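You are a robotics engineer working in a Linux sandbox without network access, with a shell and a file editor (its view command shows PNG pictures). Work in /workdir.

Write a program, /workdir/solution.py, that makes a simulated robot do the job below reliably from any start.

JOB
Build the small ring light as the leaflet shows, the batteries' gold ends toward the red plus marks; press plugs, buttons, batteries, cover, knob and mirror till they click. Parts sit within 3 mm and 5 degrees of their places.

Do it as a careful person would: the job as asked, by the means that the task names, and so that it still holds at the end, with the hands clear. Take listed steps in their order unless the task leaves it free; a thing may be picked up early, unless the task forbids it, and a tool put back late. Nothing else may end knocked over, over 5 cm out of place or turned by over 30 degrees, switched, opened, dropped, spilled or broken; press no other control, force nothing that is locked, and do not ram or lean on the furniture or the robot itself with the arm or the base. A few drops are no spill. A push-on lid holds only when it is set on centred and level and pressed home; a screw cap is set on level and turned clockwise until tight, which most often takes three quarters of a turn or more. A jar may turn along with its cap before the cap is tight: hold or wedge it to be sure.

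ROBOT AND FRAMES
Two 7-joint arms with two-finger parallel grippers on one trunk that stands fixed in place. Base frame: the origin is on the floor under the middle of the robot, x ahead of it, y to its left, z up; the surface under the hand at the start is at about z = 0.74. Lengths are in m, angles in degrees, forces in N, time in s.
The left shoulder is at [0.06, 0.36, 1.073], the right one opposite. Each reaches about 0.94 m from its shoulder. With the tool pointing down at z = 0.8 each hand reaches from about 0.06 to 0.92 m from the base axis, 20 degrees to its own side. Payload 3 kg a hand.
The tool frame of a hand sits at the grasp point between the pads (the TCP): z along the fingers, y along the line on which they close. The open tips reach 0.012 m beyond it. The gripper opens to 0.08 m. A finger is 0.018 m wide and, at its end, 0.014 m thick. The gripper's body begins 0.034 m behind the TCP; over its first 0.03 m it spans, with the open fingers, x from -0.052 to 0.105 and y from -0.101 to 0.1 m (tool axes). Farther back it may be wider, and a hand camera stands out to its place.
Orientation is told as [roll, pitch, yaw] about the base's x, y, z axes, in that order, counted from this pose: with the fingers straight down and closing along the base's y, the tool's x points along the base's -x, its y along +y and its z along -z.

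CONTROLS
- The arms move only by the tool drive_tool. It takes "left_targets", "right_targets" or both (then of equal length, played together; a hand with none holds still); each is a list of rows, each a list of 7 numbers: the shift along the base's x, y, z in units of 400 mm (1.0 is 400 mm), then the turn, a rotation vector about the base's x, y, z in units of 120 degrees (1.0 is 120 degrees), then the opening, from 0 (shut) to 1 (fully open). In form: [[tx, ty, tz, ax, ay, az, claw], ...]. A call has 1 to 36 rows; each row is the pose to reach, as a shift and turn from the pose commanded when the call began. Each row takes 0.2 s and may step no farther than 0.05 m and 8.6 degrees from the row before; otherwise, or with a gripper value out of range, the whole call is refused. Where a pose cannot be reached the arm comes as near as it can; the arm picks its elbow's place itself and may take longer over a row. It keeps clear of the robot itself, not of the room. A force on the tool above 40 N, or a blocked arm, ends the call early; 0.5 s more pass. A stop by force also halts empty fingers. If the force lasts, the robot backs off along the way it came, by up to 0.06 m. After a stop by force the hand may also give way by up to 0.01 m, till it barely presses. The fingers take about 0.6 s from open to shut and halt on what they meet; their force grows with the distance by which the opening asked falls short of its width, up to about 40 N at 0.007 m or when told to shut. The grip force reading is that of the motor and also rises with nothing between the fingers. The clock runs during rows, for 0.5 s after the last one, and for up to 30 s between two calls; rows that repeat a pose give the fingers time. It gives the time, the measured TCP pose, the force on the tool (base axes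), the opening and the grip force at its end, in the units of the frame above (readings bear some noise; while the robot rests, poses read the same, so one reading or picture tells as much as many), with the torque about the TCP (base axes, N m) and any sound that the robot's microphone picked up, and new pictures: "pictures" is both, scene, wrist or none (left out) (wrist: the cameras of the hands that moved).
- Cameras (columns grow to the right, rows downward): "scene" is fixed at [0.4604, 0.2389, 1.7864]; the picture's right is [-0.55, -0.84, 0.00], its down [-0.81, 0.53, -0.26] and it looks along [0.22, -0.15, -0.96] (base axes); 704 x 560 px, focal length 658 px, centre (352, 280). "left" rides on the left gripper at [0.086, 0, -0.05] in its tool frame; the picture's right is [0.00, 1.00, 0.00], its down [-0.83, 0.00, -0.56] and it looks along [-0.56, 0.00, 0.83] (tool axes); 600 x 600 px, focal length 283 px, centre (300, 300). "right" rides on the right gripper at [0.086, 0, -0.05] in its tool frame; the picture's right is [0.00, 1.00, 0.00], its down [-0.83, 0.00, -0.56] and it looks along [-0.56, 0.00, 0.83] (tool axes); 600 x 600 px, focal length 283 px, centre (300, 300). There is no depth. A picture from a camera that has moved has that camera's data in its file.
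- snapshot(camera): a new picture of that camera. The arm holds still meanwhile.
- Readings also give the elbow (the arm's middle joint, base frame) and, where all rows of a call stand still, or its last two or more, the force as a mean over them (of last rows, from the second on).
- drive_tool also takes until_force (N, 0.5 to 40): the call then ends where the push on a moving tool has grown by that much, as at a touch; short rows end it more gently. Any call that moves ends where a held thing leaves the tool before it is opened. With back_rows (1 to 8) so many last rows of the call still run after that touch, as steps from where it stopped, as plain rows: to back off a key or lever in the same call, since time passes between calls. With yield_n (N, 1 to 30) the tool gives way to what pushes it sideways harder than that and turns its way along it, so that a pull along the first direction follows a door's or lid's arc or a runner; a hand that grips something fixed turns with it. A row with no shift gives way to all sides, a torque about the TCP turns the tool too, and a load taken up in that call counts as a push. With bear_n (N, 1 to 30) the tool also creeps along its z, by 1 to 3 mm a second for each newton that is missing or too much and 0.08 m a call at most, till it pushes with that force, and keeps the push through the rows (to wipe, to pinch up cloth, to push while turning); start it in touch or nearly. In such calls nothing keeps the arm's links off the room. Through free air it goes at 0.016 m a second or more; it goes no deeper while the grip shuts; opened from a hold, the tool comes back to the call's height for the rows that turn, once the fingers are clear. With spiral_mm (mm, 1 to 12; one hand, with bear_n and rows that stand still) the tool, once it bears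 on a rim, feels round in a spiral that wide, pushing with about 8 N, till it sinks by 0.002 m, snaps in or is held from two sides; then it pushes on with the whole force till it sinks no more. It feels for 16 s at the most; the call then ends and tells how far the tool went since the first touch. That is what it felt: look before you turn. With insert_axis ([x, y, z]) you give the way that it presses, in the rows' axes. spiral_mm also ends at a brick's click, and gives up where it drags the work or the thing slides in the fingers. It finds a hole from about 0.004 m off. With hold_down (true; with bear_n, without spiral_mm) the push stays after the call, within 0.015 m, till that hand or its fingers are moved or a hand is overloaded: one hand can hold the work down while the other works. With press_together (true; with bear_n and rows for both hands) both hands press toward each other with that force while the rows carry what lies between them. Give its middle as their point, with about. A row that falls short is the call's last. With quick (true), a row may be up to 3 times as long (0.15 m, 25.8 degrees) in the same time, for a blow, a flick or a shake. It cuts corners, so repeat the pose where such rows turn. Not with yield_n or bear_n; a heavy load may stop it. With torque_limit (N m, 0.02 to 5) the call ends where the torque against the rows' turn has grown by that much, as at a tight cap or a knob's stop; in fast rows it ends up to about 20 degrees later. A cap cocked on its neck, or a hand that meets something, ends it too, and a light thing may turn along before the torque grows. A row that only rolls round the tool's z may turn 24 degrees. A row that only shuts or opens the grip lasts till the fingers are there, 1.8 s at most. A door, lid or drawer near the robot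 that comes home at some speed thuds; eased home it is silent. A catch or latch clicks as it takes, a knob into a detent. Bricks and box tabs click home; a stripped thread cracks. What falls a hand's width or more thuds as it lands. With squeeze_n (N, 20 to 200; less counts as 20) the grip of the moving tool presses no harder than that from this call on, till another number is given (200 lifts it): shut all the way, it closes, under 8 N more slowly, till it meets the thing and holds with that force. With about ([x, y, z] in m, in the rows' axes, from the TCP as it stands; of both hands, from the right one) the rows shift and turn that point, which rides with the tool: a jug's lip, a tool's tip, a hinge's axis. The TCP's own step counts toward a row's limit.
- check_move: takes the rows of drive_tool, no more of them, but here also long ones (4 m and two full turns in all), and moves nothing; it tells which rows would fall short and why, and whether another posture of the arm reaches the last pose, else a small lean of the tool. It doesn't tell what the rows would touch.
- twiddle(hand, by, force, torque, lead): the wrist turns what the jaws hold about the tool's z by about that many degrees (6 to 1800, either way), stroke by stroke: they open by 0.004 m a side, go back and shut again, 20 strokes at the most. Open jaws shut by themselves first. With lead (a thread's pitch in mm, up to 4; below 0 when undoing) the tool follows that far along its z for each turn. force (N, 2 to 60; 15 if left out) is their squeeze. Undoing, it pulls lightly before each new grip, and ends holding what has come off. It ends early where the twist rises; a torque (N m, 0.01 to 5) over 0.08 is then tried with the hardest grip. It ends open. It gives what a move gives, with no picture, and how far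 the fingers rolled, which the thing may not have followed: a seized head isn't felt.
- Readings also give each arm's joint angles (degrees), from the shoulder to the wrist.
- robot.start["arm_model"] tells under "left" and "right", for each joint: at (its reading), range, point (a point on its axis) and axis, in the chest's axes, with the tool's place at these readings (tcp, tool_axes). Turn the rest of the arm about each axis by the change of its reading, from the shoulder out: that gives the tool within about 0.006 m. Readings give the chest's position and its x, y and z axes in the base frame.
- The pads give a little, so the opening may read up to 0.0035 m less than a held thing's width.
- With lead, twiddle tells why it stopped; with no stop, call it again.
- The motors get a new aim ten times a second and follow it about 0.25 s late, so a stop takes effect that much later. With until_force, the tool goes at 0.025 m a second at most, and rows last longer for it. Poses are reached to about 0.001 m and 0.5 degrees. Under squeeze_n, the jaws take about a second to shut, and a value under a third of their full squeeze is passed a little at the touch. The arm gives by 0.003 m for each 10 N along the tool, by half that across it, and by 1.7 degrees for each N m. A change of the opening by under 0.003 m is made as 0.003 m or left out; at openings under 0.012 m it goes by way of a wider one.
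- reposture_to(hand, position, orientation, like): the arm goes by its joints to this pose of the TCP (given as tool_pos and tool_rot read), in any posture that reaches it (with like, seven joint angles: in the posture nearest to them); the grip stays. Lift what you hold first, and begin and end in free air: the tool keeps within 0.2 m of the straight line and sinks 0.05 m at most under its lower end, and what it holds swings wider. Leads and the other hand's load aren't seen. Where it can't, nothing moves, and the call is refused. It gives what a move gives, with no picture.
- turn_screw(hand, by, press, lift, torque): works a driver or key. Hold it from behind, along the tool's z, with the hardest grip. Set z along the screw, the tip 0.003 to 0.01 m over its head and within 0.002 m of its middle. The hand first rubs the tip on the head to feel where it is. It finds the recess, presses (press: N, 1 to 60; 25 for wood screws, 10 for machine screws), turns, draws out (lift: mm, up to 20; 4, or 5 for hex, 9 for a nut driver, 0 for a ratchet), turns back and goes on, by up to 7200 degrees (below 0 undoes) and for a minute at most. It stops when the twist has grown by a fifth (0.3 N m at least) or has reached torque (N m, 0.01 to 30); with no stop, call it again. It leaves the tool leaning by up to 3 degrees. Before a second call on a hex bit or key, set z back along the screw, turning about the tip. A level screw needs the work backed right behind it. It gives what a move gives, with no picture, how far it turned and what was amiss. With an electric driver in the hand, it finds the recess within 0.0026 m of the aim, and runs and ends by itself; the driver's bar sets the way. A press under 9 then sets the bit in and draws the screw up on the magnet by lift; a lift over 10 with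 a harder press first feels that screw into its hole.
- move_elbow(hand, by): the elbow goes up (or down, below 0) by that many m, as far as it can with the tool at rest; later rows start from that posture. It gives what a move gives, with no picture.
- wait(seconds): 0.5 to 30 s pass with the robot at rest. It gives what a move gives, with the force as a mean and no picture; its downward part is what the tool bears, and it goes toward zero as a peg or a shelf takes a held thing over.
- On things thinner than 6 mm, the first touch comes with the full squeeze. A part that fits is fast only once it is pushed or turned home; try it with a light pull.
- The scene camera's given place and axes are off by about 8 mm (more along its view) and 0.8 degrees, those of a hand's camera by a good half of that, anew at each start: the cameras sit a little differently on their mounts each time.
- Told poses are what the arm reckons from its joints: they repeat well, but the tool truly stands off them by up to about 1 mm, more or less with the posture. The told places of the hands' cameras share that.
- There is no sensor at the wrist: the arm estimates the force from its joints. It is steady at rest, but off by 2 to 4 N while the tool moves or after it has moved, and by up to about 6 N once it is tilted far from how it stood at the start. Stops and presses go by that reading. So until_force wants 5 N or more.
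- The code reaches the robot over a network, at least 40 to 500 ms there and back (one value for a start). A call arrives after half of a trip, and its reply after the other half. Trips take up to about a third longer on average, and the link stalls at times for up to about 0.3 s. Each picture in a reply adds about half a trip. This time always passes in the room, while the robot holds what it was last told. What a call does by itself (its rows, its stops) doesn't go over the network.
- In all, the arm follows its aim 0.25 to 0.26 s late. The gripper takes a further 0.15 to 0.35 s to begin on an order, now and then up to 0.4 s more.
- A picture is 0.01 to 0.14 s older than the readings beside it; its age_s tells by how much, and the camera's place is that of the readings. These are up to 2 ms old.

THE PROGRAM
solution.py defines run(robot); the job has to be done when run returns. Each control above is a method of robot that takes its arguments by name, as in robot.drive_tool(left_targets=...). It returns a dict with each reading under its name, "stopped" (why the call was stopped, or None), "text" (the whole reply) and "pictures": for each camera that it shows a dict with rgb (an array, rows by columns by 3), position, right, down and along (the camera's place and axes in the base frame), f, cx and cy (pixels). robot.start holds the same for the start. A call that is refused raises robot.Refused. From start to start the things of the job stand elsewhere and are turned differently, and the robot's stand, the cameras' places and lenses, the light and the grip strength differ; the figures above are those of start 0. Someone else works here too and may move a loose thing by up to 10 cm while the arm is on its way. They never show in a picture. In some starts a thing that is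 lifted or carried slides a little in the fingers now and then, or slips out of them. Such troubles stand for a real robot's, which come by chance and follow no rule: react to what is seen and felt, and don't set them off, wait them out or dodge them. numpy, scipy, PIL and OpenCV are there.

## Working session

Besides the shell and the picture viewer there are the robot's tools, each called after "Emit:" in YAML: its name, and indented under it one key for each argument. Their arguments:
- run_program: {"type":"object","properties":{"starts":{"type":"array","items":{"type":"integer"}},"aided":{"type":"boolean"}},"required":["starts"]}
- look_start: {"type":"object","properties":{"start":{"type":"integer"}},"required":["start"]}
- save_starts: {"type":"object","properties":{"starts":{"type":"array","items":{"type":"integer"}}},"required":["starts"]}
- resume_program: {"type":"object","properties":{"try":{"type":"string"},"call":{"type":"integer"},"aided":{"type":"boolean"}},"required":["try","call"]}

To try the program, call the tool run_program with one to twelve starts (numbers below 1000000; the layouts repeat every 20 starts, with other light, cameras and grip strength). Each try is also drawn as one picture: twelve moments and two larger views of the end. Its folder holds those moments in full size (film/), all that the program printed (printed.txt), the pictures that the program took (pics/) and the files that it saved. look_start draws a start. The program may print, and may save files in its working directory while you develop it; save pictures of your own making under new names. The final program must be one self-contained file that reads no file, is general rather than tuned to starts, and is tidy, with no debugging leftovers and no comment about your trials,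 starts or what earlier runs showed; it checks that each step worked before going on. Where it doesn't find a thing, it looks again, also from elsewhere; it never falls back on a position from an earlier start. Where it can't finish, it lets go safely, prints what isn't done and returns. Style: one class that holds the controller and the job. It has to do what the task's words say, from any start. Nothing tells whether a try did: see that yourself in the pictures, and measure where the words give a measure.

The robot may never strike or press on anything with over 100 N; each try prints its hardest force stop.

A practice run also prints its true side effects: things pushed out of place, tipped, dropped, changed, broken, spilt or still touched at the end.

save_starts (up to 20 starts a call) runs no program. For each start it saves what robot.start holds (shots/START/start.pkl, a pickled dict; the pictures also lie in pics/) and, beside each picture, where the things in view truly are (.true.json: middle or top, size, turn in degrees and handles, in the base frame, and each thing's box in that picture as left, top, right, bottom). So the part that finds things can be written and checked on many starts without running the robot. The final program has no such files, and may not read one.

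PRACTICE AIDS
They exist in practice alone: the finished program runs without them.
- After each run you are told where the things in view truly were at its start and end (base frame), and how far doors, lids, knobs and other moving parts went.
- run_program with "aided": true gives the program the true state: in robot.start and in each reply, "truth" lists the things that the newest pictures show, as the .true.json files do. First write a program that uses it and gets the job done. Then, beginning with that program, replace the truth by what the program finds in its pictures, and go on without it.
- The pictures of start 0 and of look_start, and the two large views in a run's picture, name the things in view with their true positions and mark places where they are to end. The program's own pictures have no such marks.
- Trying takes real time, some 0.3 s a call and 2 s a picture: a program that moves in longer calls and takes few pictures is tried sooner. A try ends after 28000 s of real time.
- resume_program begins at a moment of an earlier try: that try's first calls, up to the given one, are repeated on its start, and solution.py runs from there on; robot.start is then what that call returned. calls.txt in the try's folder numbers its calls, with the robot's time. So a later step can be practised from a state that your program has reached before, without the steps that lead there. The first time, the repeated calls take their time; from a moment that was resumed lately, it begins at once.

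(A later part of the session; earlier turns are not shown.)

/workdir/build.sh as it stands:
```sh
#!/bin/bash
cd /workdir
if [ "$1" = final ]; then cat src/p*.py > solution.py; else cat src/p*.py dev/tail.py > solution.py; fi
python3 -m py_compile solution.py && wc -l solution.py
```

```bash
cd /workdir; cat src/p5_job.py; cat dev/tail.py; cat dev/ed.py; cat sm.py; cat lg.sh
```

```text
    # ---------------------------------------------------------------- finding things

    def survey(self):
        """Finds the housing, how the cameras sit, the layout of the table and the parts."""
        views, found = [], []
        for hand, side in SIDES.items():
            self.travel(hand, pose(400, 150 * side, 1050), 80)
            views.append(self.look(hand))
            self.take_white(views[-1])
            found += self.find(views[-1], "housing", np.array([680, 0, self.table]), 300)
        if not found:
            self.search_housing(np.array([680, 0]))
        else:
            self.housing = max(found, key=lambda thing: thing.merit).pose
        over_trays = []
        for hand in ("right", "left"):
            middle = moved(self.housing, (-46, 0, 0))
            self.travel(hand, pose(middle[0] - 110, middle[1] + 250 * SIDES[hand], 980), 80)
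            over_trays.append(self.look(hand))
            views += self.calibrate(hand)
        self.chart_table(over_trays + views)
        self.read_plus_marks(views[-5:])
        self.loose = []
        for view in over_trays:
            self.note_parts(view, PARTS, moved(view.tool, (100, 40 * SIDES[view.hand], 0)), 190)
        self.first_heading = heading(self.housing)

    def calibrate(self, hand):
        """Looks at the housing from several sides to learn how the hand's camera sits."""
        middle = moved(self.housing, (-23, 0, 0))
        views = [self.look_at(hand, middle, height, turn)
                 for height, turn in ((170, -25), (75, -50), (75, 0), (75, 50), (170, 25))]
        self.rough_mount(hand, views)
        guess = self.find(views[-1], "housing", self.housing[:3, 3], 110)
        housing, support = self.adjust_mount(hand, views, at_height(guess[0].pose if guess else self.housing, TABLE))
        if support < 0.5:
            self.mount[hand] = LENS
            raise RuntimeError("the pictures of the housing do not agree")
        self.housing, self.table = housing, (self.table + housing[2, 3]) / 2
        return views

    def read_plus_marks(self, views):
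        """Turns each battery's seat so that the gold end lies toward the red mark."""
        for seat in self.open_seats("battery"):
            spots = moved(self.housing @ seat.pose, [[(0, y, 0) for y in np.arange(5, 12) * side] for side in (-1, 1)])
            tints = [self.tints(view)(spots[..., :2], self.table + 5.7) for view in views]
            at_gold, at_blue = np.sum([likeness(tint, "red").sum(1) for tint in tints], 0)
            if at_blue > at_gold + 2:
                seat.pose = seat.pose @ pose(yaw=180)

    def viewpoints(self, near):
        """Yields pictures and the points they show: first round a point, then all over the table."""
        middle = np.array([620, 0]) if self.housing is None else moved(self.housing, (-46, 0, 0))[:2]
        tour = [(near, 170, 0), (near, 170, 45), (near, 110, -45)]
        tour += [(middle + (x, y), height, 0) for x, height in ((-10, 240), (-90, 150), (70, 150)) for y in (290, 0, -290)]
        for point, height, turn in tour:
            hand = self.held.hand if self.held else min(SIDES, key=lambda h: np.linalg.norm(point - SHOULDERS[h][:2]))
            yield self.look_at(hand, point, height, turn), point

    def search_housing(self, near):
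        for view, point in self.viewpoints(near):
            found = self.find(view, "housing", np.r_[point, self.table], 200)
            if found:
                self.housing = at_height(found[0].pose, self.table)
                return
        raise RuntimeError("the housing is nowhere to be seen")

    def search_part(self, kind):
        for view, point in self.viewpoints(self.last_seen.get(kind, self.housing[:2, 3])):
            self.note_parts(view, [kind], point, 190)
            if any(part.kind == kind for part in self.loose):
                return
        raise RuntimeError(f"a {kind} is nowhere to be seen")

    def track_housing(self, view):
        """Corrects the housing's pose from a close picture; returns how far it had shifted."""
        hiders = [(SHAPES[self.held.seat.kind], view.tool @ np.linalg.inv(self.held.grip))] if self.held else []
        seen = self.refit([view], "housing", at_height(self.housing, self.table), (8, 8, 1, 0, 0, 4),
                          (1.5, 1.5, 0.7, 0, 0, 1), hiders=hiders)
        if seen.support < 0.45:
            self.search_housing(self.housing[:2, 3])
            raise RuntimeError("the housing was not where it had been")
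        shift, self.housing = np.linalg.norm(seen.step[[0, 1, 5]]), seen.pose
        return shift

    def track_part(self, views, part):
        """Measures a loose part from close pictures; it may lie higher or lower along its line of sight."""
        axes, long = part.pose[:3, :3], PARTS[part.kind].period > 0
        starts = [np.r_[part.sight @ axes * rise, 0, 0, 0] for rise in (0, -7, 7, 14, 21)]
        if part.kind in ("board", "diffuser"):
            starts += [(66 * (np.cos(a) - 1), 66 * np.sin(a), 0, 0, 0, np.degrees(a)) for a in (0.14, -0.14)]
        seen = self.refit(views, part.kind, part.pose, (8, 8, 10, 5 * long, 5 * long, 6), (4, 4, 0.6, 0, 0, 4),
                          starts, axes=axes)
        self.last_seen[part.kind] = part.pose[:2, 3]
        if seen.support < 0.5:
            self.loose = [other for other in self.loose if other is not part]
            self.note_parts(views[-1], [part.kind], part.pose[:3, 3], 120)
            raise RuntimeError(f"the {part.kind} was not where it had been")
        part.pose = seen.pose

    def track_held(self, view):
        """Measures how the part sits between the fingers."""
        held = self.held
        starts = [(x, 0, z, 0, pitch, 0) for x, z, pitch in
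                  ((0, 0, 0), (0, -3, 0), (0, -6, 0), (0, 3, 0), (4, 0, 0), (-4, 0, 0), (0, 0, 7), (0, 0, -7))]
        seen = self.refit([view], held.seat.kind, view.tool @ np.linalg.inv(held.grip), (4, 0.6, 5, 1, 8, 4),
                          (1, 0.3, 0.3, 0.3, 0.5, 1), starts, axes=view.tool[:3, :3])
        if seen.support > 0.35:
            held.grip = np.linalg.inv(seen.pose) @ view.tool

    # ---------------------------------------------------------------- handling

    def grasp(self, hand, frame, gap):
        """Goes down round a thing and takes hold of it."""
        self.failed_grasps.append(frame)
        self.move(hand, at_height(frame, self.table + CARRY - 15), rest=1)
        self.move(hand, frame, rest=2, until_force=12)
        if self.measured(hand)[2, 3] > frame[2, 3] + 2.5:
            raise RuntimeError("a finger landed on something")
        self.move(hand, frame, 0, rest=3)
        if abs(self.gap(hand) - gap) > 1.5:
            raise RuntimeError(f"the fingers closed to {self.gap(hand):.1f} mm instead of {gap} mm")
        self.failed_grasps.pop()

    def let_go(self, hand, opening):
        self.held = None
        self.move(hand, self.aim[hand], opening, rest=2)
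        self.rise(hand)

    def bring_housing_near(self):
        """Slides the housing by its ring to where the hands reach its seats."""
        goal = self.better_place()
        if np.allclose(goal, self.housing):
            return
        known, room = THINGS["housing"], self.finger_room("housing", self.housing)
        grips = [pose(yaw=side * angle) @ known.grip @ pose(yaw=flip)
                 for angle in (40, 60, 80) for side in (1, -1) for flip in (0, 180)]
        cost, hand, grip = min(((self.effort(hand, self.housing @ grip, known.release, room)
                                 + self.effort(hand, goal @ grip), hand, grip) for hand in SIDES for grip in grips),
                               key=lambda way: way[0])
        if cost == np.inf:
            raise RuntimeError("no hand reaches the housing")
        self.travel(hand, at_height(self.housing @ grip, self.table + CARRY), known.release)
        if self.track_housing(self.look(hand)) > 15:
            raise RuntimeError("the housing was not where it had been")
        self.grasp(hand, self.housing @ grip, known.gap)
        try:
            self.move(hand, at_height(goal @ grip, self.aim[hand][2, 3]), rest=1, until_force=15)
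        finally:
            frame = self.measured(hand) @ np.linalg.inv(grip)
            self.housing = pose(*frame[:2, 3], self.table, heading(frame))
        self.let_go(hand, known.release)
        self.track_housing(self.look(hand))

    def pick(self, plan):
        part, hand, known = plan.part, plan.hand, PARTS[plan.part.kind]
        turn, expected = np.linalg.inv(part.pose) @ plan.lying, part.pose
        above, views = at_height(plan.lying @ plan.grip, self.table + CARRY), []
        aside = min((pose(-8) @ above @ pose(y=y) for y in (45, -45)), key=lambda frame: self.effort(hand, frame))
        for frame in (aside, above):
            self.travel(hand, frame, known.gap + MARGIN)
            views.append(self.look(hand))
        self.track_part(views, part)
        frame, room = part.pose @ turn @ plan.grip, self.finger_room(part.kind, part.pose)
        cost, x, y = min((self.effort(hand, frame @ pose(x, y), known.gap + MARGIN, room) + abs(x) + abs(y) / 4, x, y)
                         for x in (0, 2.5, -2.5) for y in (0, 2, -2))
        if cost == np.inf or np.linalg.norm((part.pose - expected)[:2, 3]) > 12:
            return  # to plan anew
        self.grasp(hand, frame @ pose(x, y), known.gap)
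        self.loose = [other for other in self.loose if other is not part]
        self.held = Record(hand=hand, seat=plan.seat, grip=plan.grip @ pose(x), makeshift=plan.makeshift, tries=0)
        self.rise(hand)

    def check_hold(self):
        """Notes that the part is lost if it is no longer between the fingers."""
        held = self.held
        if held and self.gap(held.hand) < PARTS[held.seat.kind].gap - 4:
            self.last_seen[held.seat.kind] = self.measured(held.hand)[:2, 3]
            self.held = None
        return self.held is not None

    def set_down(self):
        """Puts the held part on free ground, to be taken anew."""
        held, lying = self.held, self.free_spot(self.held)
        kind = held.seat.kind
        self.travel(held.hand, at_height(lying @ held.grip, self.table + CARRY))
        self.track_held(self.look(held.hand))
        self.lower(held.hand, lying @ held.grip, 6, most=3)
        self.loose.append(Record(kind=kind, pose=lying, sight=np.array([0, 0, 1])))
        self.let_go(held.hand, PARTS[kind].gap + MARGIN)

    def place(self):
        """Puts the held part into its seat, or down where another grip can get it there."""
        held, hand, seat, known = self.held, self.held.hand, self.held.seat, PARTS[self.held.seat.kind]
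        cost, seated = self.way_to_seat(hand, seat, held.grip)
        if cost == np.inf or held.makeshift or held.tries > 1 or slant(held.grip) > 12:
            return self.set_down()
        self.travel(hand, at_height(self.housing @ seated @ held.grip, self.table + CARRY))
        view = self.look(hand)
        if not self.check_hold():
            raise RuntimeError(f"the {seat.kind} slipped out")
        self.track_held(view)
        if self.track_housing(view) > 8 or slant(held.grip) > 12:
            return
        held.tries += 1
        goal = self.housing @ seated @ held.grip
        crowded = seat.kind == "battery" and len(self.open_seats("battery")) == 1
        depth = 10 if crowded else known.snug  # a finger lands on the other battery
        start = max(HOUSING_TOP - seat.pose[2, 3], depth + 3)
        for offset in [(0, 0), *polar(0.4 + 0.7 * held.tries, np.arange(0, 360, 60) + 30 * held.tries)]:
            clicked, short = self.lower(hand, pose(*offset) @ goal, start, known.snug, 27 if known.snug else 4)
            if clicked or short < depth + 1.5:
                break
            start = short + 3
        else:
            raise RuntimeError(f"the {seat.kind} does not go into its seat")
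        self.let_go(hand, known.release)
        seat.filled = clicked or (self.press_home(hand, seat, seated) if known.snug else self.lies_in(hand, seat))
        if not seat.filled:
            self.last_seen[seat.kind] = goal[:2, 3]
            raise RuntimeError(f"the {seat.kind} is not home")

    def press_home(self, hand, seat, seated):
        """Presses on a part with the fingertips; returns whether it clicked."""
        top = corners_of(SHAPES[seat.kind])[:, 2].max()
        goal = self.housing @ seated @ pose(z=top + 12, yaw=heading(np.linalg.inv(self.housing @ seated) @ self.aim[hand]))
        self.move(hand, at_height(goal, self.table + CARRY), 9.5 if seat.kind == "plug" else 0, rest=3)
        clicked, _ = self.lower(hand, goal, 14, 10, 36)
        self.rise(hand)
        return clicked

    def lies_in(self, hand, seat):
        """Whether a picture shows a part level in its seat."""
        view = self.look(hand)
        housing = self.fit([view], "housing", self.housing, (2, 2, 0.7, 0, 0, 1), (5, 3, 2, 1.5),
                           [(SHAPES[seat.kind], self.housing @ seat.pose)])
        seen = self.fit([view], seat.kind, housing.pose @ seat.pose, (2, 2, 2, 2, 2, 2), (5, 3, 2, 1.5))
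        return seen.support > 0.3 and np.linalg.norm(seen.step[:3]) < 3 and np.linalg.norm(seen.step[3:]) < 4

    # ---------------------------------------------------------------- the job

    def advance(self):
        """Does the next small step of the job."""
        if self.first_heading is None:
            return self.survey()
        kind = self.open_seats()[0].kind
        if self.check_hold():
            return self.place()
        self.bring_housing_near()
        if not any(part.kind == kind for part in self.loose):
            self.search_part(kind)
        self.pick(self.plan(kind))

    def get_clear(self):
        """Lifts the hands off the work, without anything but the part that is being carried."""
        self.check_hold()
        for hand in SIDES:
            if self.opening[hand] == 0 and not (self.held and self.held.hand == hand) and self.gap(hand) > 3:
                self.move(hand, self.aim[hand], self.gap(hand) + MARGIN, rest=2)
            self.rise(hand)

    def attempt(self, *steps):
        """Does some steps in turn; returns whether they all went through."""
        try:
            for step in steps:
                step()
        except (RuntimeError, self.robot.Refused) as trouble:
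            print(f"Trouble: {trouble}.")
            return False
        return True

    def build(self):
        patience = PATIENCE
        while self.open_seats() and patience > 0:
            left = len(self.open_seats())
            self.attempt(self.get_clear, self.advance)
            patience = PATIENCE if len(self.open_seats()) < left else patience - 1
        self.attempt(self.get_clear)
        if self.held:
            self.attempt(self.set_down)
        for hand in SIDES:
            self.attempt(lambda: self.park(hand))
        missing = [seat.kind for seat in self.open_seats()]
        print("Not done: " + ", ".join(missing) + "." if missing else "The ring light is built.")


def run(robot):
    RingLightBuilder(robot).build()


# ---- development logging
import pickle as _pk, time as _tm, sys as _sys, traceback as _tb
np.set_printoptions(precision=2, suppress=True, linewidth=220)
_LOG = open("log.txt", "w", buffering=1)
def _p(*a): print(*a, file=_LOG)
def _f(F): return f"[{F[0,3]:.1f} {F[1,3]:.1f} {F[2,3]:.1f} y{heading(F):.1f} s{slant(F):.1f}]"
class Dev(RingLightBuilder):
    n = 0; low = False
    def look(self, hand):
        v = super().look(hand); self.n += 1
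        st = {k: getattr(self, k) for k in ("mount", "white", "table", "housing", "seats", "loose", "held", "first_heading")}
        _pk.dump((self.reply, st), open(f"v{self.n:03d}.pkl", "wb"))
        _p(f"  look v{self.n:03d} {hand} {_f(v.tool)} t={self.reply['time_s']} from {_sys._getframe(1).f_code.co_name} q={self.reply[hand+'_joint angles']}")
        return v
    def chart_table(self, views):
        super().chart_table(views); _pk.dump((self.fixed, self.ground), open("chart.pkl", "wb"))
    def adjust_mount(self, hand, views, housing):
        r = super().adjust_mount(hand, views, housing); _p("  mount", hand, _f(housing), _f(r[0]), round(r[1], 2)); return r
    def refit(self, views, kind, frame, *a, **k):
        r = super().refit(views, kind, frame, *a, **k); _p(f"    refit {kind} in {_sys._getframe(1).f_code.co_name} {_f(r.pose)} step {r.step} sup {r.support:.2f}"); return r
    def fit(self, views, kind, frame, *a, **k):
        r = super().fit(views, kind, frame, *a, **k)
        if _sys._getframe(1).f_code.co_name not in ("refit", "find"): _p(f"    fit {kind} {_f(r.pose)} step {r.step} sup {r.support:.2f}")
        return r
    def find(self, view, kind, *a, **k):
        r = super().find(view, kind, *a, **k)
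        if r: _p(f"    find {kind}", *[f"{_f(t.pose)} {t.merit:.2f}" for t in r])
        return r
    def plan(self, kind):
        t = _tm.time(); r = super().plan(kind); _p(f"PLAN {kind} {r.hand} cost {r.cost:.1f} at {_f(r.lying @ r.grip)} makeshift {r.makeshift} cpu {_tm.time()-t:.1f}"); return r
    def better_place(self, *a):
        r = super().better_place(*a)
        if not np.allclose(r, self.housing): _p("SLIDE", _f(self.housing), _f(r))
        return r
    def free_spot(self, held):
        t = _tm.time(); r = super().free_spot(held); _p(f"SPOT {_f(r)} cpu {_tm.time()-t:.1f}"); return r
    def move(self, hand, goal, *a, **k):
        super().move(hand, goal, *a, **k)
        if self.low is not False:
            o = (self.measured(hand) - self.low)[:3, 3]; F = self.force(hand)
            self.tr.append(f"{o[2]:.1f}({o[0]:.1f},{o[1]:.1f})F{F[2]:.0f}" + (f"/{F[0]:.0f},{F[1]:.0f}" if F[2] > 6 else "") + ("*" + str(self.reply["heard"]) if self.reply.get("heard") else ""))
        elif self.reply.get("heard"): _p("    heard", self.reply["heard"], "in", _sys._getframe(1).f_code.co_name)
    def lower(self, hand, goal, *a, **k):
        self.low, self.tr = goal, []
        try: r = super().lower(hand, goal, *a, **k)
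        finally: self.low = False; _p("    lower", _f(goal), " ".join(self.tr))
        _p("    ->", r, "gap", round(self.gap(hand), 1)); return r
    def park(self, hand):
        t = self.reply["time_s"]; w = self.swivel(hand); super().park(hand)
        if self.reply["time_s"] > t: _p(f"    park {hand} swivel {w:.0f} -> {self.swivel(hand):.0f} q={self.reply[hand+'_joint angles']}")
    def grasp(self, hand, frame, gap):
        try: super().grasp(hand, frame, gap)
        finally: _p(f"    grasp off {(self.measured(hand)-frame)[:3,3]} gap {self.gap(hand):.1f} F {self.force(hand)} grip {self.reply[hand+'_finger_force']}")
    def attempt(self, *steps):
        try:
            for step in steps: step()
        except (RuntimeError, self.robot.Refused) as t:
            w = ">".join(f.name for f in _tb.extract_tb(t.__traceback__)[1:])
            _p("TROUBLE", t, w); print("T:", str(t)[:70]); return False
        return True
def run(robot):
    Dev(robot).build(); _p("END")
import glob
def sub(old,new,count=1):
    hits=[p for p in sorted(glob.glob('/workdir/src/p*.py')) if old in open(p).read()]
    assert len(hits)==1,(len(hits),old[:80])
    s=open(hits[0]).read(); assert s.count(old)==count,(s.count(old),old[:80]); open(hits[0],'w').write(s.replace(old,new))
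def meth(name,new):
    import re
    for p in sorted(glob.glob('/workdir/src/p*.py')):
        s=open(p).read()
        m=re.search(r'(    @staticmethod\n)?    def %s\(.*?(?=\n    def |\n    @|\n    # ---|\n\ndef |\Z)'%name,s,re.S)
        if m: open(p,'w').write(s[:m.start()]+new.strip('\n')+'\n'+s[m.end():] if new else s[:m.start()]+s[m.end()+1:]); return
    raise KeyError(name)
import sys,re,glob
for r in sorted(sum((glob.glob(f'/workdir/runs/{a}*') for a in sys.argv[1:]),[])):
    out=[]
    try: L=open(r+'/log.txt').readlines()
    except FileNotFoundError: continue
    n=0
    for l in L:
        if l.startswith('  look'): n=int(l.split()[1][1:])
        if l.startswith('PLAN'): out.append(l.split()[1][:4]+l.split()[2][0].upper())
        if l.startswith('SLIDE'): out.append('SLIDE')
        if l.startswith('SPOT'): out[-1]+='s'
        if l.startswith('TROUBLE'): out.append(f'<{n}:{l[8:].strip()[:44]}>')
        if l.startswith('    -> '): out[-1]+='*' if 'True' in l else '.'
    print(r[14:],' '.join(out))
#!/bin/bash
# lg.sh RUN FROM TO : compact log
sed 's/ q=.*//; s/np.float64//' /workdir/runs/$1/log.txt | awk -v a=$2 -v b=$3 '/look v/{n=substr($2,2)+0} n>=a && n<=b' | python3 -c "
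import sys,re
for l in sys.stdin:
    l=l.rstrip()
    if l.startswith('    lower'):
        h,t=l.split('] ',1); t=t.split(' '); l=h+'] ..'+' '.join([x for i,x in enumerate(t) if i>len(t)-4 or not re.search(r'F-?[012]$',x)])
    print(re.sub(r' +',' ',l))
"
```

```bash
cd /workdir; ./build.sh
```

```text
1210 solution.py
```

Emit:
run_program:
  starts: [60,61,63,64,68,71,72,73]

```text
start 60: the program ran to its end; ended at 727 s after 568 calls; force stops 0; side effects: none; picture: runs/016_start60/film.png
truly, at the start (base frame, m): ring light housing middle [0.738, 0.167, 0.753], turned -96.0 degrees; curved lamp board middle [0.786, 0.476, 0.757], turned -95.0 degrees; curved diffuser middle [0.771, -0.206, 0.75], turned -87.0 degrees; curved lamp board middle [0.728, 0.481, 0.757], turned -95.0 degrees; curved diffuser middle [0.713, -0.209, 0.75], turned -87.0 degrees; curved lamp board middle [0.671, 0.486, 0.757], turned -95.0 degrees; curved diffuser middle [0.655, -0.212, 0.75], turned -87.0 degrees; link plug middle [0.776, 0.346, 0.748], turned -95.0 degrees; lock button middle [0.766, -0.076, 0.749], turned -87.0 degrees; link plug middle [0.724, 0.351, 0.748], turned -95.0 degrees; lock button middle [0.711, -0.079, 0.749], turned -87.0 degrees; link plug middle [0.672, 0.356, 0.748], turned -95.0 degrees; lock button middle [0.656, -0.082, 0.749], turned -87.0 degrees; blue battery middle [0.598, 0.526, 0.755], turned -95.0 degrees; blue battery middle [0.59, 0.442, 0.755], turned -95.0 degrees; battery cover middle [0.59, -0.249, 0.749], turned -87.0 degrees
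truly, at the end (base frame, m): ring light housing middle [0.654, 0.128, 0.753], turned -107.0 degrees; curved diffuser middle [0.738, 0.151, 0.754], turned -47.0 degrees; curved lamp board middle [0.647, 0.13, 0.75], turned 73.0 degrees; curved diffuser middle [0.647, 0.13, 0.754], turned 73.0 degrees; curved diffuser middle [0.711, 0.062, 0.754], turned -167.0 degrees; link plug middle [0.761, 0.095, 0.752], turned -113.0 degrees; lock button middle [0.65, 0.069, 0.766], turned -59.0 degrees; link plug middle [0.65, 0.069, 0.752], turned -53.0 degrees; lock button middle [0.761, 0.095, 0.766], turned -74.0 degrees; lock button middle [0.683, 0.179, 0.766], turned -74.0 degrees; blue battery middle [0.582, 0.15, 0.757], turned -107.0 degrees; battery cover middle [0.591, 0.147, 0.764], turned -107.0 degrees; dimmer knob middle [0.549, 0.16, 0.757], turned -113.0 degrees; small round mirror middle [0.698, 0.114, 0.757], turned -59.0 degrees; left ring light part tray middle [0.689, 0.443, 0.746], turned -95.0 degrees; right ring light part tray middle [0.676, -0.169, 0.746], turned -87.0 degrees
The ring light is built.

start 61: the program ran to its end; ended at 696 s after 520 calls; force stops 0; side effects: none; picture: runs/016_start61/film.png
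truly, at the start (base frame, m): ring light housing middle [0.608, 0.068, 0.753], turned 101.0 degrees; curved lamp board middle [0.655, 0.392, 0.757], turned -93.0 degrees; curved diffuser middle [0.694, -0.246, 0.75], turned -77.0 degrees; curved lamp board middle [0.597, 0.395, 0.757], turned -93.0 degrees; curved diffuser middle [0.638, -0.259, 0.75], turned -77.0 degrees; curved lamp board middle [0.539, 0.398, 0.757], turned -93.0 degrees; curved diffuser middle [0.581, -0.271, 0.75], turned -77.0 degrees; link plug middle [0.651, 0.262, 0.748], turned -93.0 degrees; lock button middle [0.668, -0.119, 0.749], turned -77.0 degrees; link plug middle [0.599, 0.265, 0.748], turned -93.0 degrees; lock button middle [0.614, -0.131, 0.749], turned -77.0 degrees; link plug middle [0.547, 0.267, 0.748], turned -93.0 degrees; lock button middle [0.561, -0.143, 0.749], turned -77.0 degrees; blue battery middle [0.465, 0.434, 0.755], turned -93.0 degrees; blue battery middle [0.461, 0.349, 0.755], turned -93.0 degrees; battery cover middle [0.523, -0.318, 0.749], turned -77.0 degrees
truly, at the end (base frame, m): ring light housing middle [0.603, 0.068, 0.753], turned 102.0 degrees; curved diffuser middle [0.611, 0.069, 0.754], turned -79.0 degrees; curved diffuser middle [0.541, 0.008, 0.754], turned 162.0 degrees; curved lamp board middle [0.611, 0.07, 0.75], turned -78.0 degrees; curved diffuser middle [0.521, 0.098, 0.754], turned 42.0 degrees; lock button middle [0.602, 0.009, 0.766], turned -51.0 degrees; blue battery middle [0.676, 0.083, 0.757], turned 102.0 degrees; blue battery middle [0.659, 0.079, 0.757], turned 101.0 degrees; battery cover middle [0.667, 0.081, 0.764], turned -78.0 degrees; dimmer knob middle [0.711, 0.09, 0.757], turned -66.0 degrees; small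 round mirror middle [0.558, 0.059, 0.757], turned -51.0 degrees; left ring light part tray middle [0.56, 0.355, 0.746], turned -93.0 degrees; right ring light part tray middle [0.594, -0.225, 0.746], turned -77.0 degrees
The ring light is built.

start 63: the program ran to its end; ended at 821 s after 535 calls; force stops 0; side effects: none; picture: runs/016_start63/film.png
truly, at the start (base frame, m): ring light housing middle [0.711, 0.003, 0.753], turned -73.0 degrees; curved lamp board middle [0.78, 0.372, 0.757], turned -84.0 degrees; curved diffuser middle [0.755, -0.345, 0.75], turned -95.0 degrees; curved lamp board middle [0.722, 0.366, 0.757], turned -84.0 degrees; curved diffuser middle [0.698, -0.34, 0.75], turned -95.0 degrees; curved lamp board middle [0.664, 0.359, 0.757], turned -84.0 degrees; curved diffuser middle [0.64, -0.335, 0.75], turned -95.0 degrees; link plug middle [0.796, 0.243, 0.748], turned -84.0 degrees; lock button middle [0.768, -0.216, 0.749], turned -95.0 degrees; link plug middle [0.744, 0.237, 0.748], turned -84.0 degrees; lock button middle [0.714, -0.211, 0.749], turned -95.0 degrees; link plug middle [0.693, 0.231, 0.748], turned -84.0 degrees; lock button middle [0.659, -0.207, 0.749], turned -95.0 degrees; blue battery middle [0.585, 0.383, 0.755], turned -84.0 degrees; blue battery middle [0.595, 0.299, 0.755], turned -84.0 degrees; battery cover middle [0.57, -0.363, 0.749], turned -95.0 degrees
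truly, at the end (base frame, m): ring light housing middle [0.626, -0.024, 0.753], turned -48.0 degrees; curved diffuser middle [0.649, 0.06, 0.754], turned 13.0 degrees; curved diffuser middle [0.62, -0.03, 0.754], turned 132.0 degrees; curved diffuser middle [0.712, -0.009, 0.754], turned -108.0 degrees; link plug middle [0.675, -0.057, 0.752], turned -146.0 degrees; lock button middle [0.675, -0.057, 0.766], turned -101.0 degrees; link plug middle [0.71, 0.051, 0.752], turned -26.0 degrees; lock button middle [0.598, 0.027, 0.766], turned -68.0 degrees; lock button middle [0.71, 0.051, 0.766], turned -67.0 degrees; blue battery middle [0.571, -0.074, 0.757], turned -48.0 degrees; battery cover middle [0.578, -0.068, 0.764], turned -48.0 degrees; dimmer knob middle [0.545, -0.097, 0.757], turned -26.0 degrees; small round mirror middle [0.661, 0.007, 0.757], turned -72.0 degrees; right ring light part tray middle [0.666, -0.296, 0.746], turned -95.0 degrees; left ring light part tray middle [0.693, 0.32, 0.746], turned -83.0 degrees
T: the cover was not where it had been
The ring light is built.

start 64: the program ran to its end; ended at 804 s after 571 calls; force stops 0; side effects: none; picture: runs/016_start64/film.png
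truly, at the start (base frame, m): ring light housing middle [0.652, 0.096, 0.753], turned 82.0 degrees; curved lamp board middle [0.716, 0.451, 0.757], turned -79.0 degrees; curved diffuser middle [0.748, -0.232, 0.75], turned -85.0 degrees; curved lamp board middle [0.66, 0.44, 0.757], turned -79.0 degrees; curved diffuser middle [0.69, -0.237, 0.75], turned -85.0 degrees; curved lamp board middle [0.603, 0.428, 0.757], turned -79.0 degrees; curved diffuser middle [0.633, -0.243, 0.75], turned -85.0 degrees; link plug middle [0.744, 0.324, 0.748], turned -79.0 degrees; lock button middle [0.738, -0.102, 0.749], turned -85.0 degrees; link plug middle [0.693, 0.314, 0.748], turned -79.0 degrees; lock button middle [0.683, -0.107, 0.749], turned -85.0 degrees; link plug middle [0.642, 0.304, 0.748], turned -79.0 degrees; lock button middle [0.628, -0.112, 0.749], turned -85.0 degrees; blue battery middle [0.522, 0.446, 0.755], turned -79.0 degrees; blue battery middle [0.538, 0.362, 0.755], turned -79.0 degrees; battery cover middle [0.569, -0.282, 0.749], turned -85.0 degrees
truly, at the end (base frame, m): ring light housing middle [0.648, 0.098, 0.753], turned 82.0 degrees; curved diffuser middle [0.581, 0.154, 0.754], turned 22.0 degrees; curved lamp board middle [0.568, 0.061, 0.75], turned 142.0 degrees; curved diffuser middle [0.569, 0.062, 0.754], turned 142.0 degrees; curved lamp board middle [0.581, 0.154, 0.75], turned 22.0 degrees; curved diffuser middle [0.655, 0.098, 0.754], turned -97.0 degrees; link plug middle [0.627, 0.043, 0.753], turned -145.0 degrees; lock button middle [0.627, 0.043, 0.766], turned -78.0 degrees; link plug middle [0.642, 0.157, 0.752], turned -24.0 degrees; lock button middle [0.536, 0.113, 0.766], turned -48.0 degrees; lock button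 middle [0.642, 0.157, 0.766], turned -54.0 degrees; blue battery middle [0.722, 0.088, 0.757], turned 82.0 degrees; blue battery middle [0.704, 0.091, 0.757], turned 82.0 degrees; battery cover middle [0.713, 0.09, 0.764], turned -98.0 degrees; dimmer knob middle [0.756, 0.084, 0.757], turned -71.0 degrees; small round mirror middle [0.602, 0.104, 0.757], turned -47.0 degrees
T: the button was not where it had been
The ring light is built.

start 68: the program ran to its end; ended at 640 s after 519 calls; force stops 0; side effects: none; picture: runs/016_start68/film.png
truly, at the start (base frame, m): ring light housing middle [0.548, 0.043, 0.753], turned -94.0 degrees; curved lamp board middle [0.605, 0.358, 0.757], turned -88.0 degrees; curved diffuser middle [0.621, -0.281, 0.75], turned -96.0 degrees; curved lamp board middle [0.547, 0.356, 0.757], turned -88.0 degrees; curved diffuser middle [0.563, -0.275, 0.75], turned -96.0 degrees; curved lamp board middle [0.489, 0.354, 0.757], turned -88.0 degrees; curved diffuser middle [0.506, -0.269, 0.75], turned -96.0 degrees; link plug middle [0.611, 0.228, 0.748], turned -88.0 degrees; lock button middle [0.636, -0.152, 0.749], turned -96.0 degrees; link plug middle [0.559, 0.226, 0.748], turned -88.0 degrees; lock button middle [0.581, -0.146, 0.749], turned -96.0 degrees; link plug middle [0.507, 0.224, 0.748], turned -88.0 degrees; lock button middle [0.527, -0.141, 0.749], turned -96.0 degrees; blue battery middle [0.411, 0.384, 0.755], turned -88.0 degrees; blue battery middle [0.414, 0.299, 0.755], turned -88.0 degrees; battery cover middle [0.435, -0.295, 0.749], turned -96.0 degrees
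truly, at the end (base frame, m): ring light housing middle [0.544, 0.043, 0.753], turned -95.0 degrees; curved diffuser middle [0.537, 0.044, 0.754], turned 85.0 degrees; curved diffuser middle [0.622, 0.083, 0.754], turned -36.0 degrees; curved diffuser middle [0.613, -0.01, 0.754], turned -155.0 degrees; link plug middle [0.562, 0.099, 0.752], turned -137.0 degrees; lock button middle [0.562, 0.099, 0.766], turned -56.0 degrees; link plug middle [0.656, 0.033, 0.753], turned -77.0 degrees; lock button middle [0.552, -0.015, 0.766], turned -86.0 degrees; link plug middle [0.552, -0.015, 0.752], turned 163.0 degrees; lock button middle [0.656, 0.033, 0.766], turned -100.0 degrees; blue battery middle [0.469, 0.05, 0.757], turned -95.0 degrees; battery cover middle [0.478, 0.049, 0.764], turned -95.0 degrees; dimmer knob middle [0.435, 0.053, 0.757], turned -78.0 degrees; small round mirror middle [0.59, 0.039, 0.757], turned -101.0 degrees; left ring light part tray middle [0.513, 0.313, 0.746], turned -88.0 degrees; right ring light part tray middle [0.533, -0.23, 0.746], turned -96.0 degrees
The ring light is built.

start 71: the program ran to its end; ended at 730 s after 542 calls; force stops 0; side effects: none; picture: runs/016_start71/film.png
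truly, at the start (base frame, m): ring light housing middle [0.525, -0.019, 0.753], turned -79.0 degrees; curved lamp board middle [0.628, 0.29, 0.757], turned -94.0 degrees; curved diffuser middle [0.637, -0.348, 0.75], turned -93.0 degrees; curved lamp board middle [0.57, 0.295, 0.757], turned -94.0 degrees; curved diffuser middle [0.579, -0.345, 0.75], turned -93.0 degrees; curved lamp board middle [0.512, 0.299, 0.757], turned -94.0 degrees; curved diffuser middle [0.521, -0.342, 0.75], turned -93.0 degrees; link plug middle [0.62, 0.161, 0.748], turned -94.0 degrees; lock button middle [0.645, -0.219, 0.749], turned -93.0 degrees; link plug middle [0.568, 0.164, 0.748], turned -94.0 degrees; lock button middle [0.59, -0.216, 0.749], turned -93.0 degrees; link plug middle [0.517, 0.168, 0.748], turned -94.0 degrees; lock button middle [0.535, -0.213, 0.749], turned -93.0 degrees; blue battery middle [0.438, 0.337, 0.755], turned -94.0 degrees; blue battery middle [0.432, 0.252, 0.755], turned -94.0 degrees; battery cover middle [0.452, -0.372, 0.749], turned -93.0 degrees
truly, at the end (base frame, m): ring light housing middle [0.524, -0.018, 0.753], turned -80.0 degrees; curved diffuser middle [0.516, -0.019, 0.754], turned 99.0 degrees; curved diffuser middle [0.589, 0.041, 0.754], turned -20.0 degrees; curved diffuser middle [0.605, -0.051, 0.754], turned -140.0 degrees; link plug middle [0.548, -0.072, 0.752], turned 172.0 degrees; lock button middle [0.527, 0.04, 0.766], turned -67.0 degrees; link plug middle [0.635, 0.002, 0.752], turned -44.0 degrees; lock button middle [0.548, -0.072, 0.766], turned -67.0 degrees; link plug middle [0.527, 0.04, 0.752], turned -115.0 degrees; lock button middle [0.635, 0.002, 0.766], turned -68.0 degrees; battery cover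 middle [0.46, -0.03, 0.764], turned -79.0 degrees; dimmer knob middle [0.417, -0.038, 0.757], turned -53.0 degrees; small round mirror middle [0.57, -0.01, 0.757], turned -70.0 degrees; right ring light part tray middle [0.546, -0.302, 0.746], turned -93.0 degrees; left ring light part tray middle [0.532, 0.255, 0.746], turned -94.0 degrees
T: the mirror was not where it had been
The ring light is built.

start 72: the program ran to its end; ended at 643 s after 524 calls; force stops 0; side effects: none; picture: runs/016_start72/film.png
truly, at the start (base frame, m): ring light housing middle [0.523, 0.06, 0.753], turned -90.0 degrees; curved lamp board middle [0.61, 0.359, 0.757], turned -92.0 degrees; curved diffuser middle [0.639, -0.233, 0.75], turned -77.0 degrees; curved lamp board middle [0.552, 0.361, 0.757], turned -92.0 degrees; curved diffuser middle [0.583, -0.246, 0.75], turned -77.0 degrees; curved lamp board middle [0.494, 0.363, 0.757], turned -92.0 degrees; curved diffuser middle [0.526, -0.259, 0.75], turned -77.0 degrees; link plug middle [0.607, 0.229, 0.748], turned -92.0 degrees; lock button middle [0.613, -0.106, 0.749], turned -77.0 degrees; link plug middle [0.555, 0.231, 0.748], turned -92.0 degrees; lock button middle [0.559, -0.118, 0.749], turned -77.0 degrees; link plug middle [0.503, 0.233, 0.748], turned -92.0 degrees; lock button middle [0.505, -0.13, 0.749], turned -77.0 degrees; blue battery middle [0.419, 0.399, 0.755], turned -92.0 degrees; blue battery middle [0.416, 0.314, 0.755], turned -92.0 degrees; battery cover middle [0.468, -0.305, 0.749], turned -77.0 degrees
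truly, at the end (base frame, m): ring light housing middle [0.517, 0.059, 0.753], turned -90.0 degrees; curved diffuser middle [0.591, 0.013, 0.754], turned -150.0 degrees; curved diffuser middle [0.59, 0.106, 0.754], turned -30.0 degrees; curved diffuser middle [0.509, 0.059, 0.754], turned 90.0 degrees; link plug middle [0.531, 0.001, 0.752], turned 164.0 degrees; lock button middle [0.53, 0.116, 0.766], turned -62.0 degrees; link plug middle [0.53, 0.116, 0.752], turned -135.0 degrees; lock button middle [0.63, 0.059, 0.766], turned -76.0 degrees; link plug middle [0.63, 0.059, 0.752], turned -76.0 degrees; lock button middle [0.531, 0.001, 0.766], turned -76.0 degrees; blue battery middle [0.442, 0.058, 0.757], turned -89.0 degrees; battery cover middle [0.452, 0.058, 0.764], turned -90.0 degrees; dimmer knob middle [0.408, 0.058, 0.757], turned -77.0 degrees; small round mirror middle [0.564, 0.059, 0.757], turned -77.0 degrees; left ring light part tray middle [0.516, 0.32, 0.746], turned -92.0 degrees; right ring light part tray middle [0.539, -0.213, 0.746], turned -77.0 degrees
The ring light is built.

start 73: the program ran to its end; ended at 836 s after 557 calls; force stops 0; side effects: none; picture: runs/016_start73/film.png
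truly, at the start (base frame, m): ring light housing middle [0.62, 0.047, 0.753], turned -93.0 degrees; curved lamp board middle [0.729, 0.372, 0.757], turned -96.0 degrees; curved diffuser middle [0.713, -0.264, 0.75], turned -91.0 degrees; curved lamp board middle [0.672, 0.377, 0.757], turned -96.0 degrees; curved diffuser middle [0.655, -0.263, 0.75], turned -91.0 degrees; curved lamp board middle [0.614, 0.383, 0.757], turned -96.0 degrees; curved diffuser middle [0.597, -0.261, 0.75], turned -91.0 degrees; link plug middle [0.718, 0.242, 0.748], turned -96.0 degrees; lock button middle [0.718, -0.134, 0.749], turned -91.0 degrees; link plug middle [0.667, 0.247, 0.748], turned -96.0 degrees; lock button middle [0.663, -0.133, 0.749], turned -91.0 degrees; link plug middle [0.615, 0.252, 0.748], turned -96.0 degrees; lock button middle [0.608, -0.131, 0.749], turned -91.0 degrees; blue battery middle [0.541, 0.423, 0.755], turned -96.0 degrees; blue battery middle [0.533, 0.339, 0.755], turned -96.0 degrees; battery cover middle [0.529, -0.292, 0.749], turned -91.0 degrees
truly, at the end (base frame, m): ring light housing middle [0.612, 0.047, 0.753], turned -93.0 degrees; curved diffuser middle [0.687, 0.089, 0.754], turned -34.0 degrees; curved diffuser middle [0.605, 0.047, 0.754], turned 87.0 degrees; curved diffuser middle [0.683, -0.004, 0.754], turned -153.0 degrees; link plug middle [0.622, -0.011, 0.753], turned -23.0 degrees; lock button middle [0.724, 0.04, 0.766], turned -80.0 degrees; lock button middle [0.628, 0.103, 0.766], turned -79.0 degrees; link plug middle [0.724, 0.04, 0.752], turned -84.0 degrees; lock button middle [0.622, -0.011, 0.766], turned -96.0 degrees; battery cover middle [0.546, 0.05, 0.764], turned -93.0 degrees; dimmer knob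 middle [0.502, 0.053, 0.757], turned -84.0 degrees; small round mirror middle [0.658, 0.044, 0.757], turned -80.0 degrees; left ring light part tray middle [0.633, 0.339, 0.746], turned -96.0 degrees; right ring light part tray middle [0.621, -0.22, 0.746], turned -91.0 degrees
The ring light is built.
```

```bash
cd /workdir; python3 sm.py 016; grep -h "heard" runs/016*/log.txt | sort | uniq -c
```

```text
016_start60 SLIDE boarL. boarL. boarL. plugL* plugL* plugL* diffR. diffR. diffRs. diffL. buttR* buttL* buttL* battL* battL.* mirrL* knobL...* coveR*
016_start61 boarL. boarL. boarL. plugL* plugL* plugL* diffR. diffR. diffR. buttR* buttR* buttR* battL* battL.* mirrR* knobL* coveR*
016_start63 SLIDE boarL. boarL. boarL. plugL* plugL* plugL* diffR. diffR. diffR. buttR* buttR* buttR* battL* battL.* mirrR* knobL* coveR <72:the cover was not where it had been advance>> coveR*
016_start64 boarL. boarL. boarL. plugL* plugL* plugL* diffR. diffR. diffR. buttR* buttR* buttL <55:the button was not where it had been advance> buttL..* battL* battL.* mirrR* knobL* coveRs. coveL*
016_start68 boarL. boarL. boarL. plugL* plugL* plugL* diffR. diffR. diffR. buttR* buttR* buttR* battL* battL.* mirrR* knobL* coveR*
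016_start71 boarL. boarL. boarL. plugL* plugL* plugL* diffR. diffR. diffR. buttR* buttR* buttR* battL* battL.* mirrR <70:the mirror was not where it had been advance> mirrR* knobL* coveR*
016_start72 boarL. boarL. boarL. plugL* plugL* plugL* diffR. diffR. diffR. buttR* buttR* buttL* battL* battL.* mirrR* knobL* coveR*
016_start73 boarL. boarL. boarL. plugL* plugL* plugL* diffR. diffR. diffRs. diffL. buttR.* buttR* buttR* battL* battL.* mirrR* knobL* coveR*
```

View /workdir/runs/016_start63/film.png

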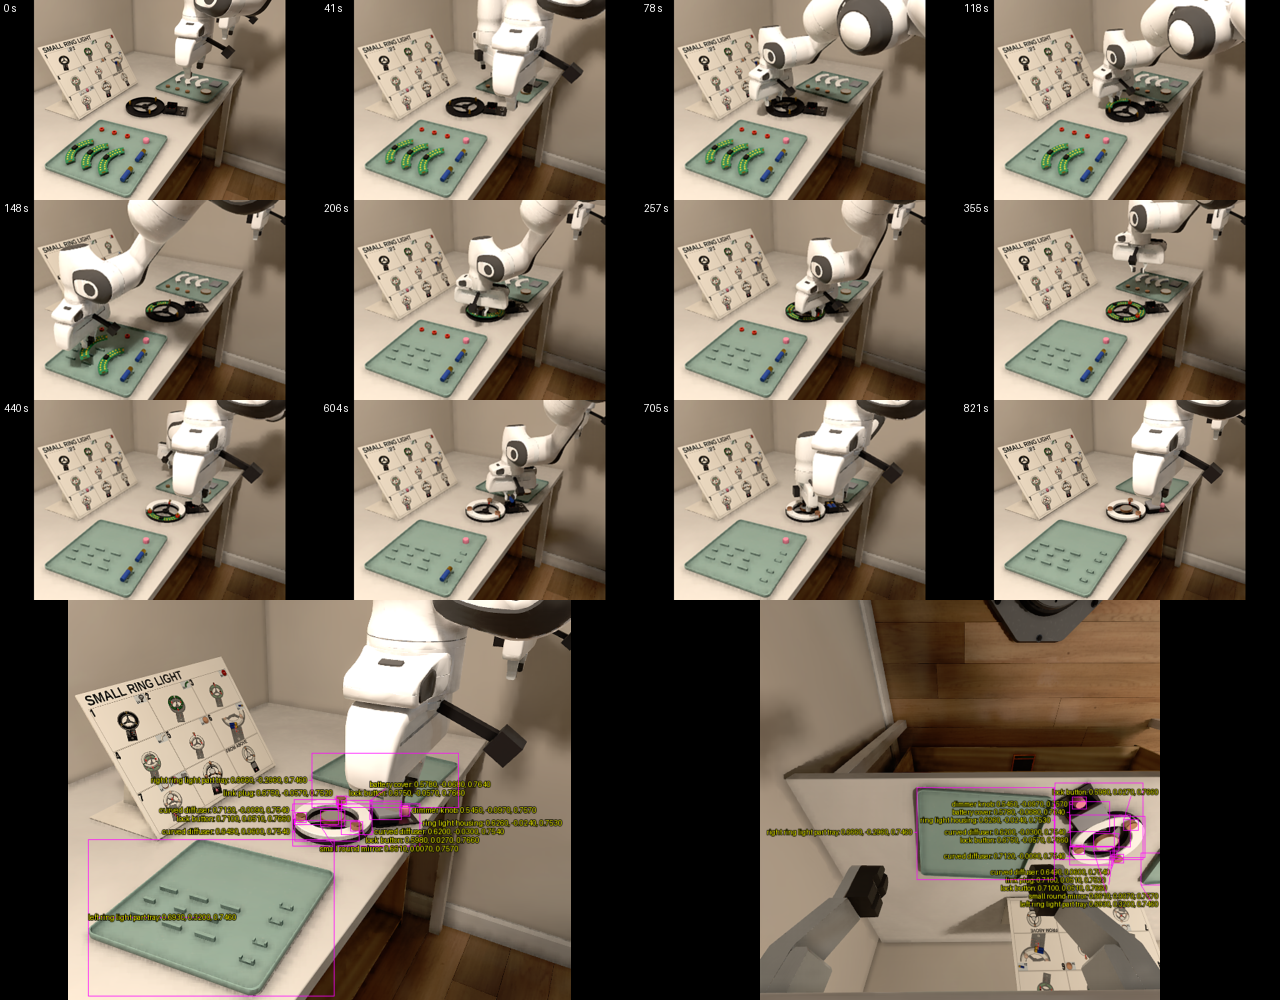

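```bash
cd /workdir; grep -h TROUBLE runs/*/log.txt | cut -c1-110 | sort | uniq -c | sort -rn | head -40; grep -l -i "thud" runs/*/log.txt runs/*/calls.txt; ls runs | wc -l; grep -h "refit .* in track_held" runs/01[456]*/log.txt | awk '{print}' | python3 -c "
import sys,re
import numpy as np
for l in sys.stdin:
    s=np.array(re.search(r'step \[(.*?)\]',l).group(1).split(),float)
    if abs(s[:3]).max()>2 or abs(s[3:]).max()>3: print(l.rstrip())
"
```

```text
     16 TROUBLE 1.0012500000000002 is not a number from 0 to 1 advance>survey>travel>park>park>move>move>call>_answer
     15 TROUBLE the fingers closed to 34.3 mm instead of 31 mm advance>bring_housing_near>grasp>grasp
     10 TROUBLE the fingers closed to 27.8 mm instead of 24.8 mm advance>pick>grasp>grasp
      5 TROUBLE the pictures of the housing do not agree advance>survey>calibrate
      5 TROUBLE a finger landed on something advance>pick>grasp>grasp
      4 TROUBLE the button was not where it had been advance>pick>track_part
      3 TROUBLE the cover was not where it had been advance>pick>track_part
      2 TROUBLE the right hand did not arrive: stopped in row 3 (right hand): the force on the tool changed by as much
      2 TROUBLE the mirror was not where it had been advance>pick>track_part
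      2 TROUBLE the left hand did not arrive: stopped in row 3 (left hand): the force on the tool changed by as much a
      2 TROUBLE the knob was not where it had been advance>pick>track_part
      2 TROUBLE the diffuser does not go into its seat advance>place
      2 TROUBLE the battery does not go into its seat advance>place
      2 TROUBLE 1.0012500000000002 is not a number from 0 to 1 <lambda>>park>park>move>move>call>_answer
      1 TROUBLE the right hand did not arrive: stopped in row 8 (right hand): the held thing left the tool; the comman
      1 TROUBLE the right hand did not arrive: stopped in row 8 (right hand): the arm was blocked (forearm on somethin
      1 TROUBLE the right hand did not arrive: stopped in row 2 (right hand): the arm was blocked (forearm on somethin
      1 TROUBLE the right hand did not arrive: stopped in row 13 (right hand): the arm was blocked; the commanded pose
      1 TROUBLE the right hand did not arrive: stopped in row 10 (right hand): the arm was blocked; the commanded pose
      1 TROUBLE the plug was not where it had been advance>pick>track_part
      1 TROUBLE the fingers closed to 27.7 mm instead of 24.8 mm advance>pick>grasp>grasp
      1 TROUBLE the diffuser was not where it had been advance>pick>track_part
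44
    refit board in track_held [589.3 39.3 784.7 y174.0 s5.9] step [-0.16  0.04 -1.18 -0.02 -5.74 -0.1 ] sup 0.86
    refit mirror in track_held [652.2 34.8 783.6 y24.0 s0.2] step [-0.04  0.03 -3.53  0.02  0.1  -0.  ] sup 0.93
    refit board in track_held [643.3 -81.1 785.3 y-89.4 s4.2] step [ 0.16  0.03 -0.19  0.05 -4.32  0.09] sup 0.97
    refit battery in track_held [726.8 33.8 781.9 y-174.6 s6.9] step [-0.19 -0.04 -3.25  0.01  6.61  0.15] sup 0.75
    refit diffuser in track_held [599.8 0.4 781.3 y-90.4 s0.4] step [-0.1   0.01 -2.55 -0.18  0.08 -0.08] sup 0.91
    refit diffuser in track_held [749.4 159.2 779.6 y42.8 s0.4] step [-0.28  0.01 -4.13  0.17  0.1   0.08] sup 0.72
    refit board in track_held [626.4 71.8 785.1 y11.1 s4.2] step [ 0.06  0.08 -0.92  0.02 -4.2  -0.38] sup 0.84
    refit diffuser in track_held [626.0 73.2 778.4 y12.1 s0.3] step [-0.32 -0.03 -5.04 -0.15  0.28  0.24] sup 0.82
    refit mirror in track_held [663.3 8.8 783.3 y42.4 s0.3] step [ 0.46 -0.01 -3.93  0.02  0.23 -0.  ] sup 0.90
    refit diffuser in track_held [502.7 60.2 778.2 y-179.4 s0.4] step [ 0.   -0.02 -6.08  0.25  0.02  0.03] sup 0.90
```

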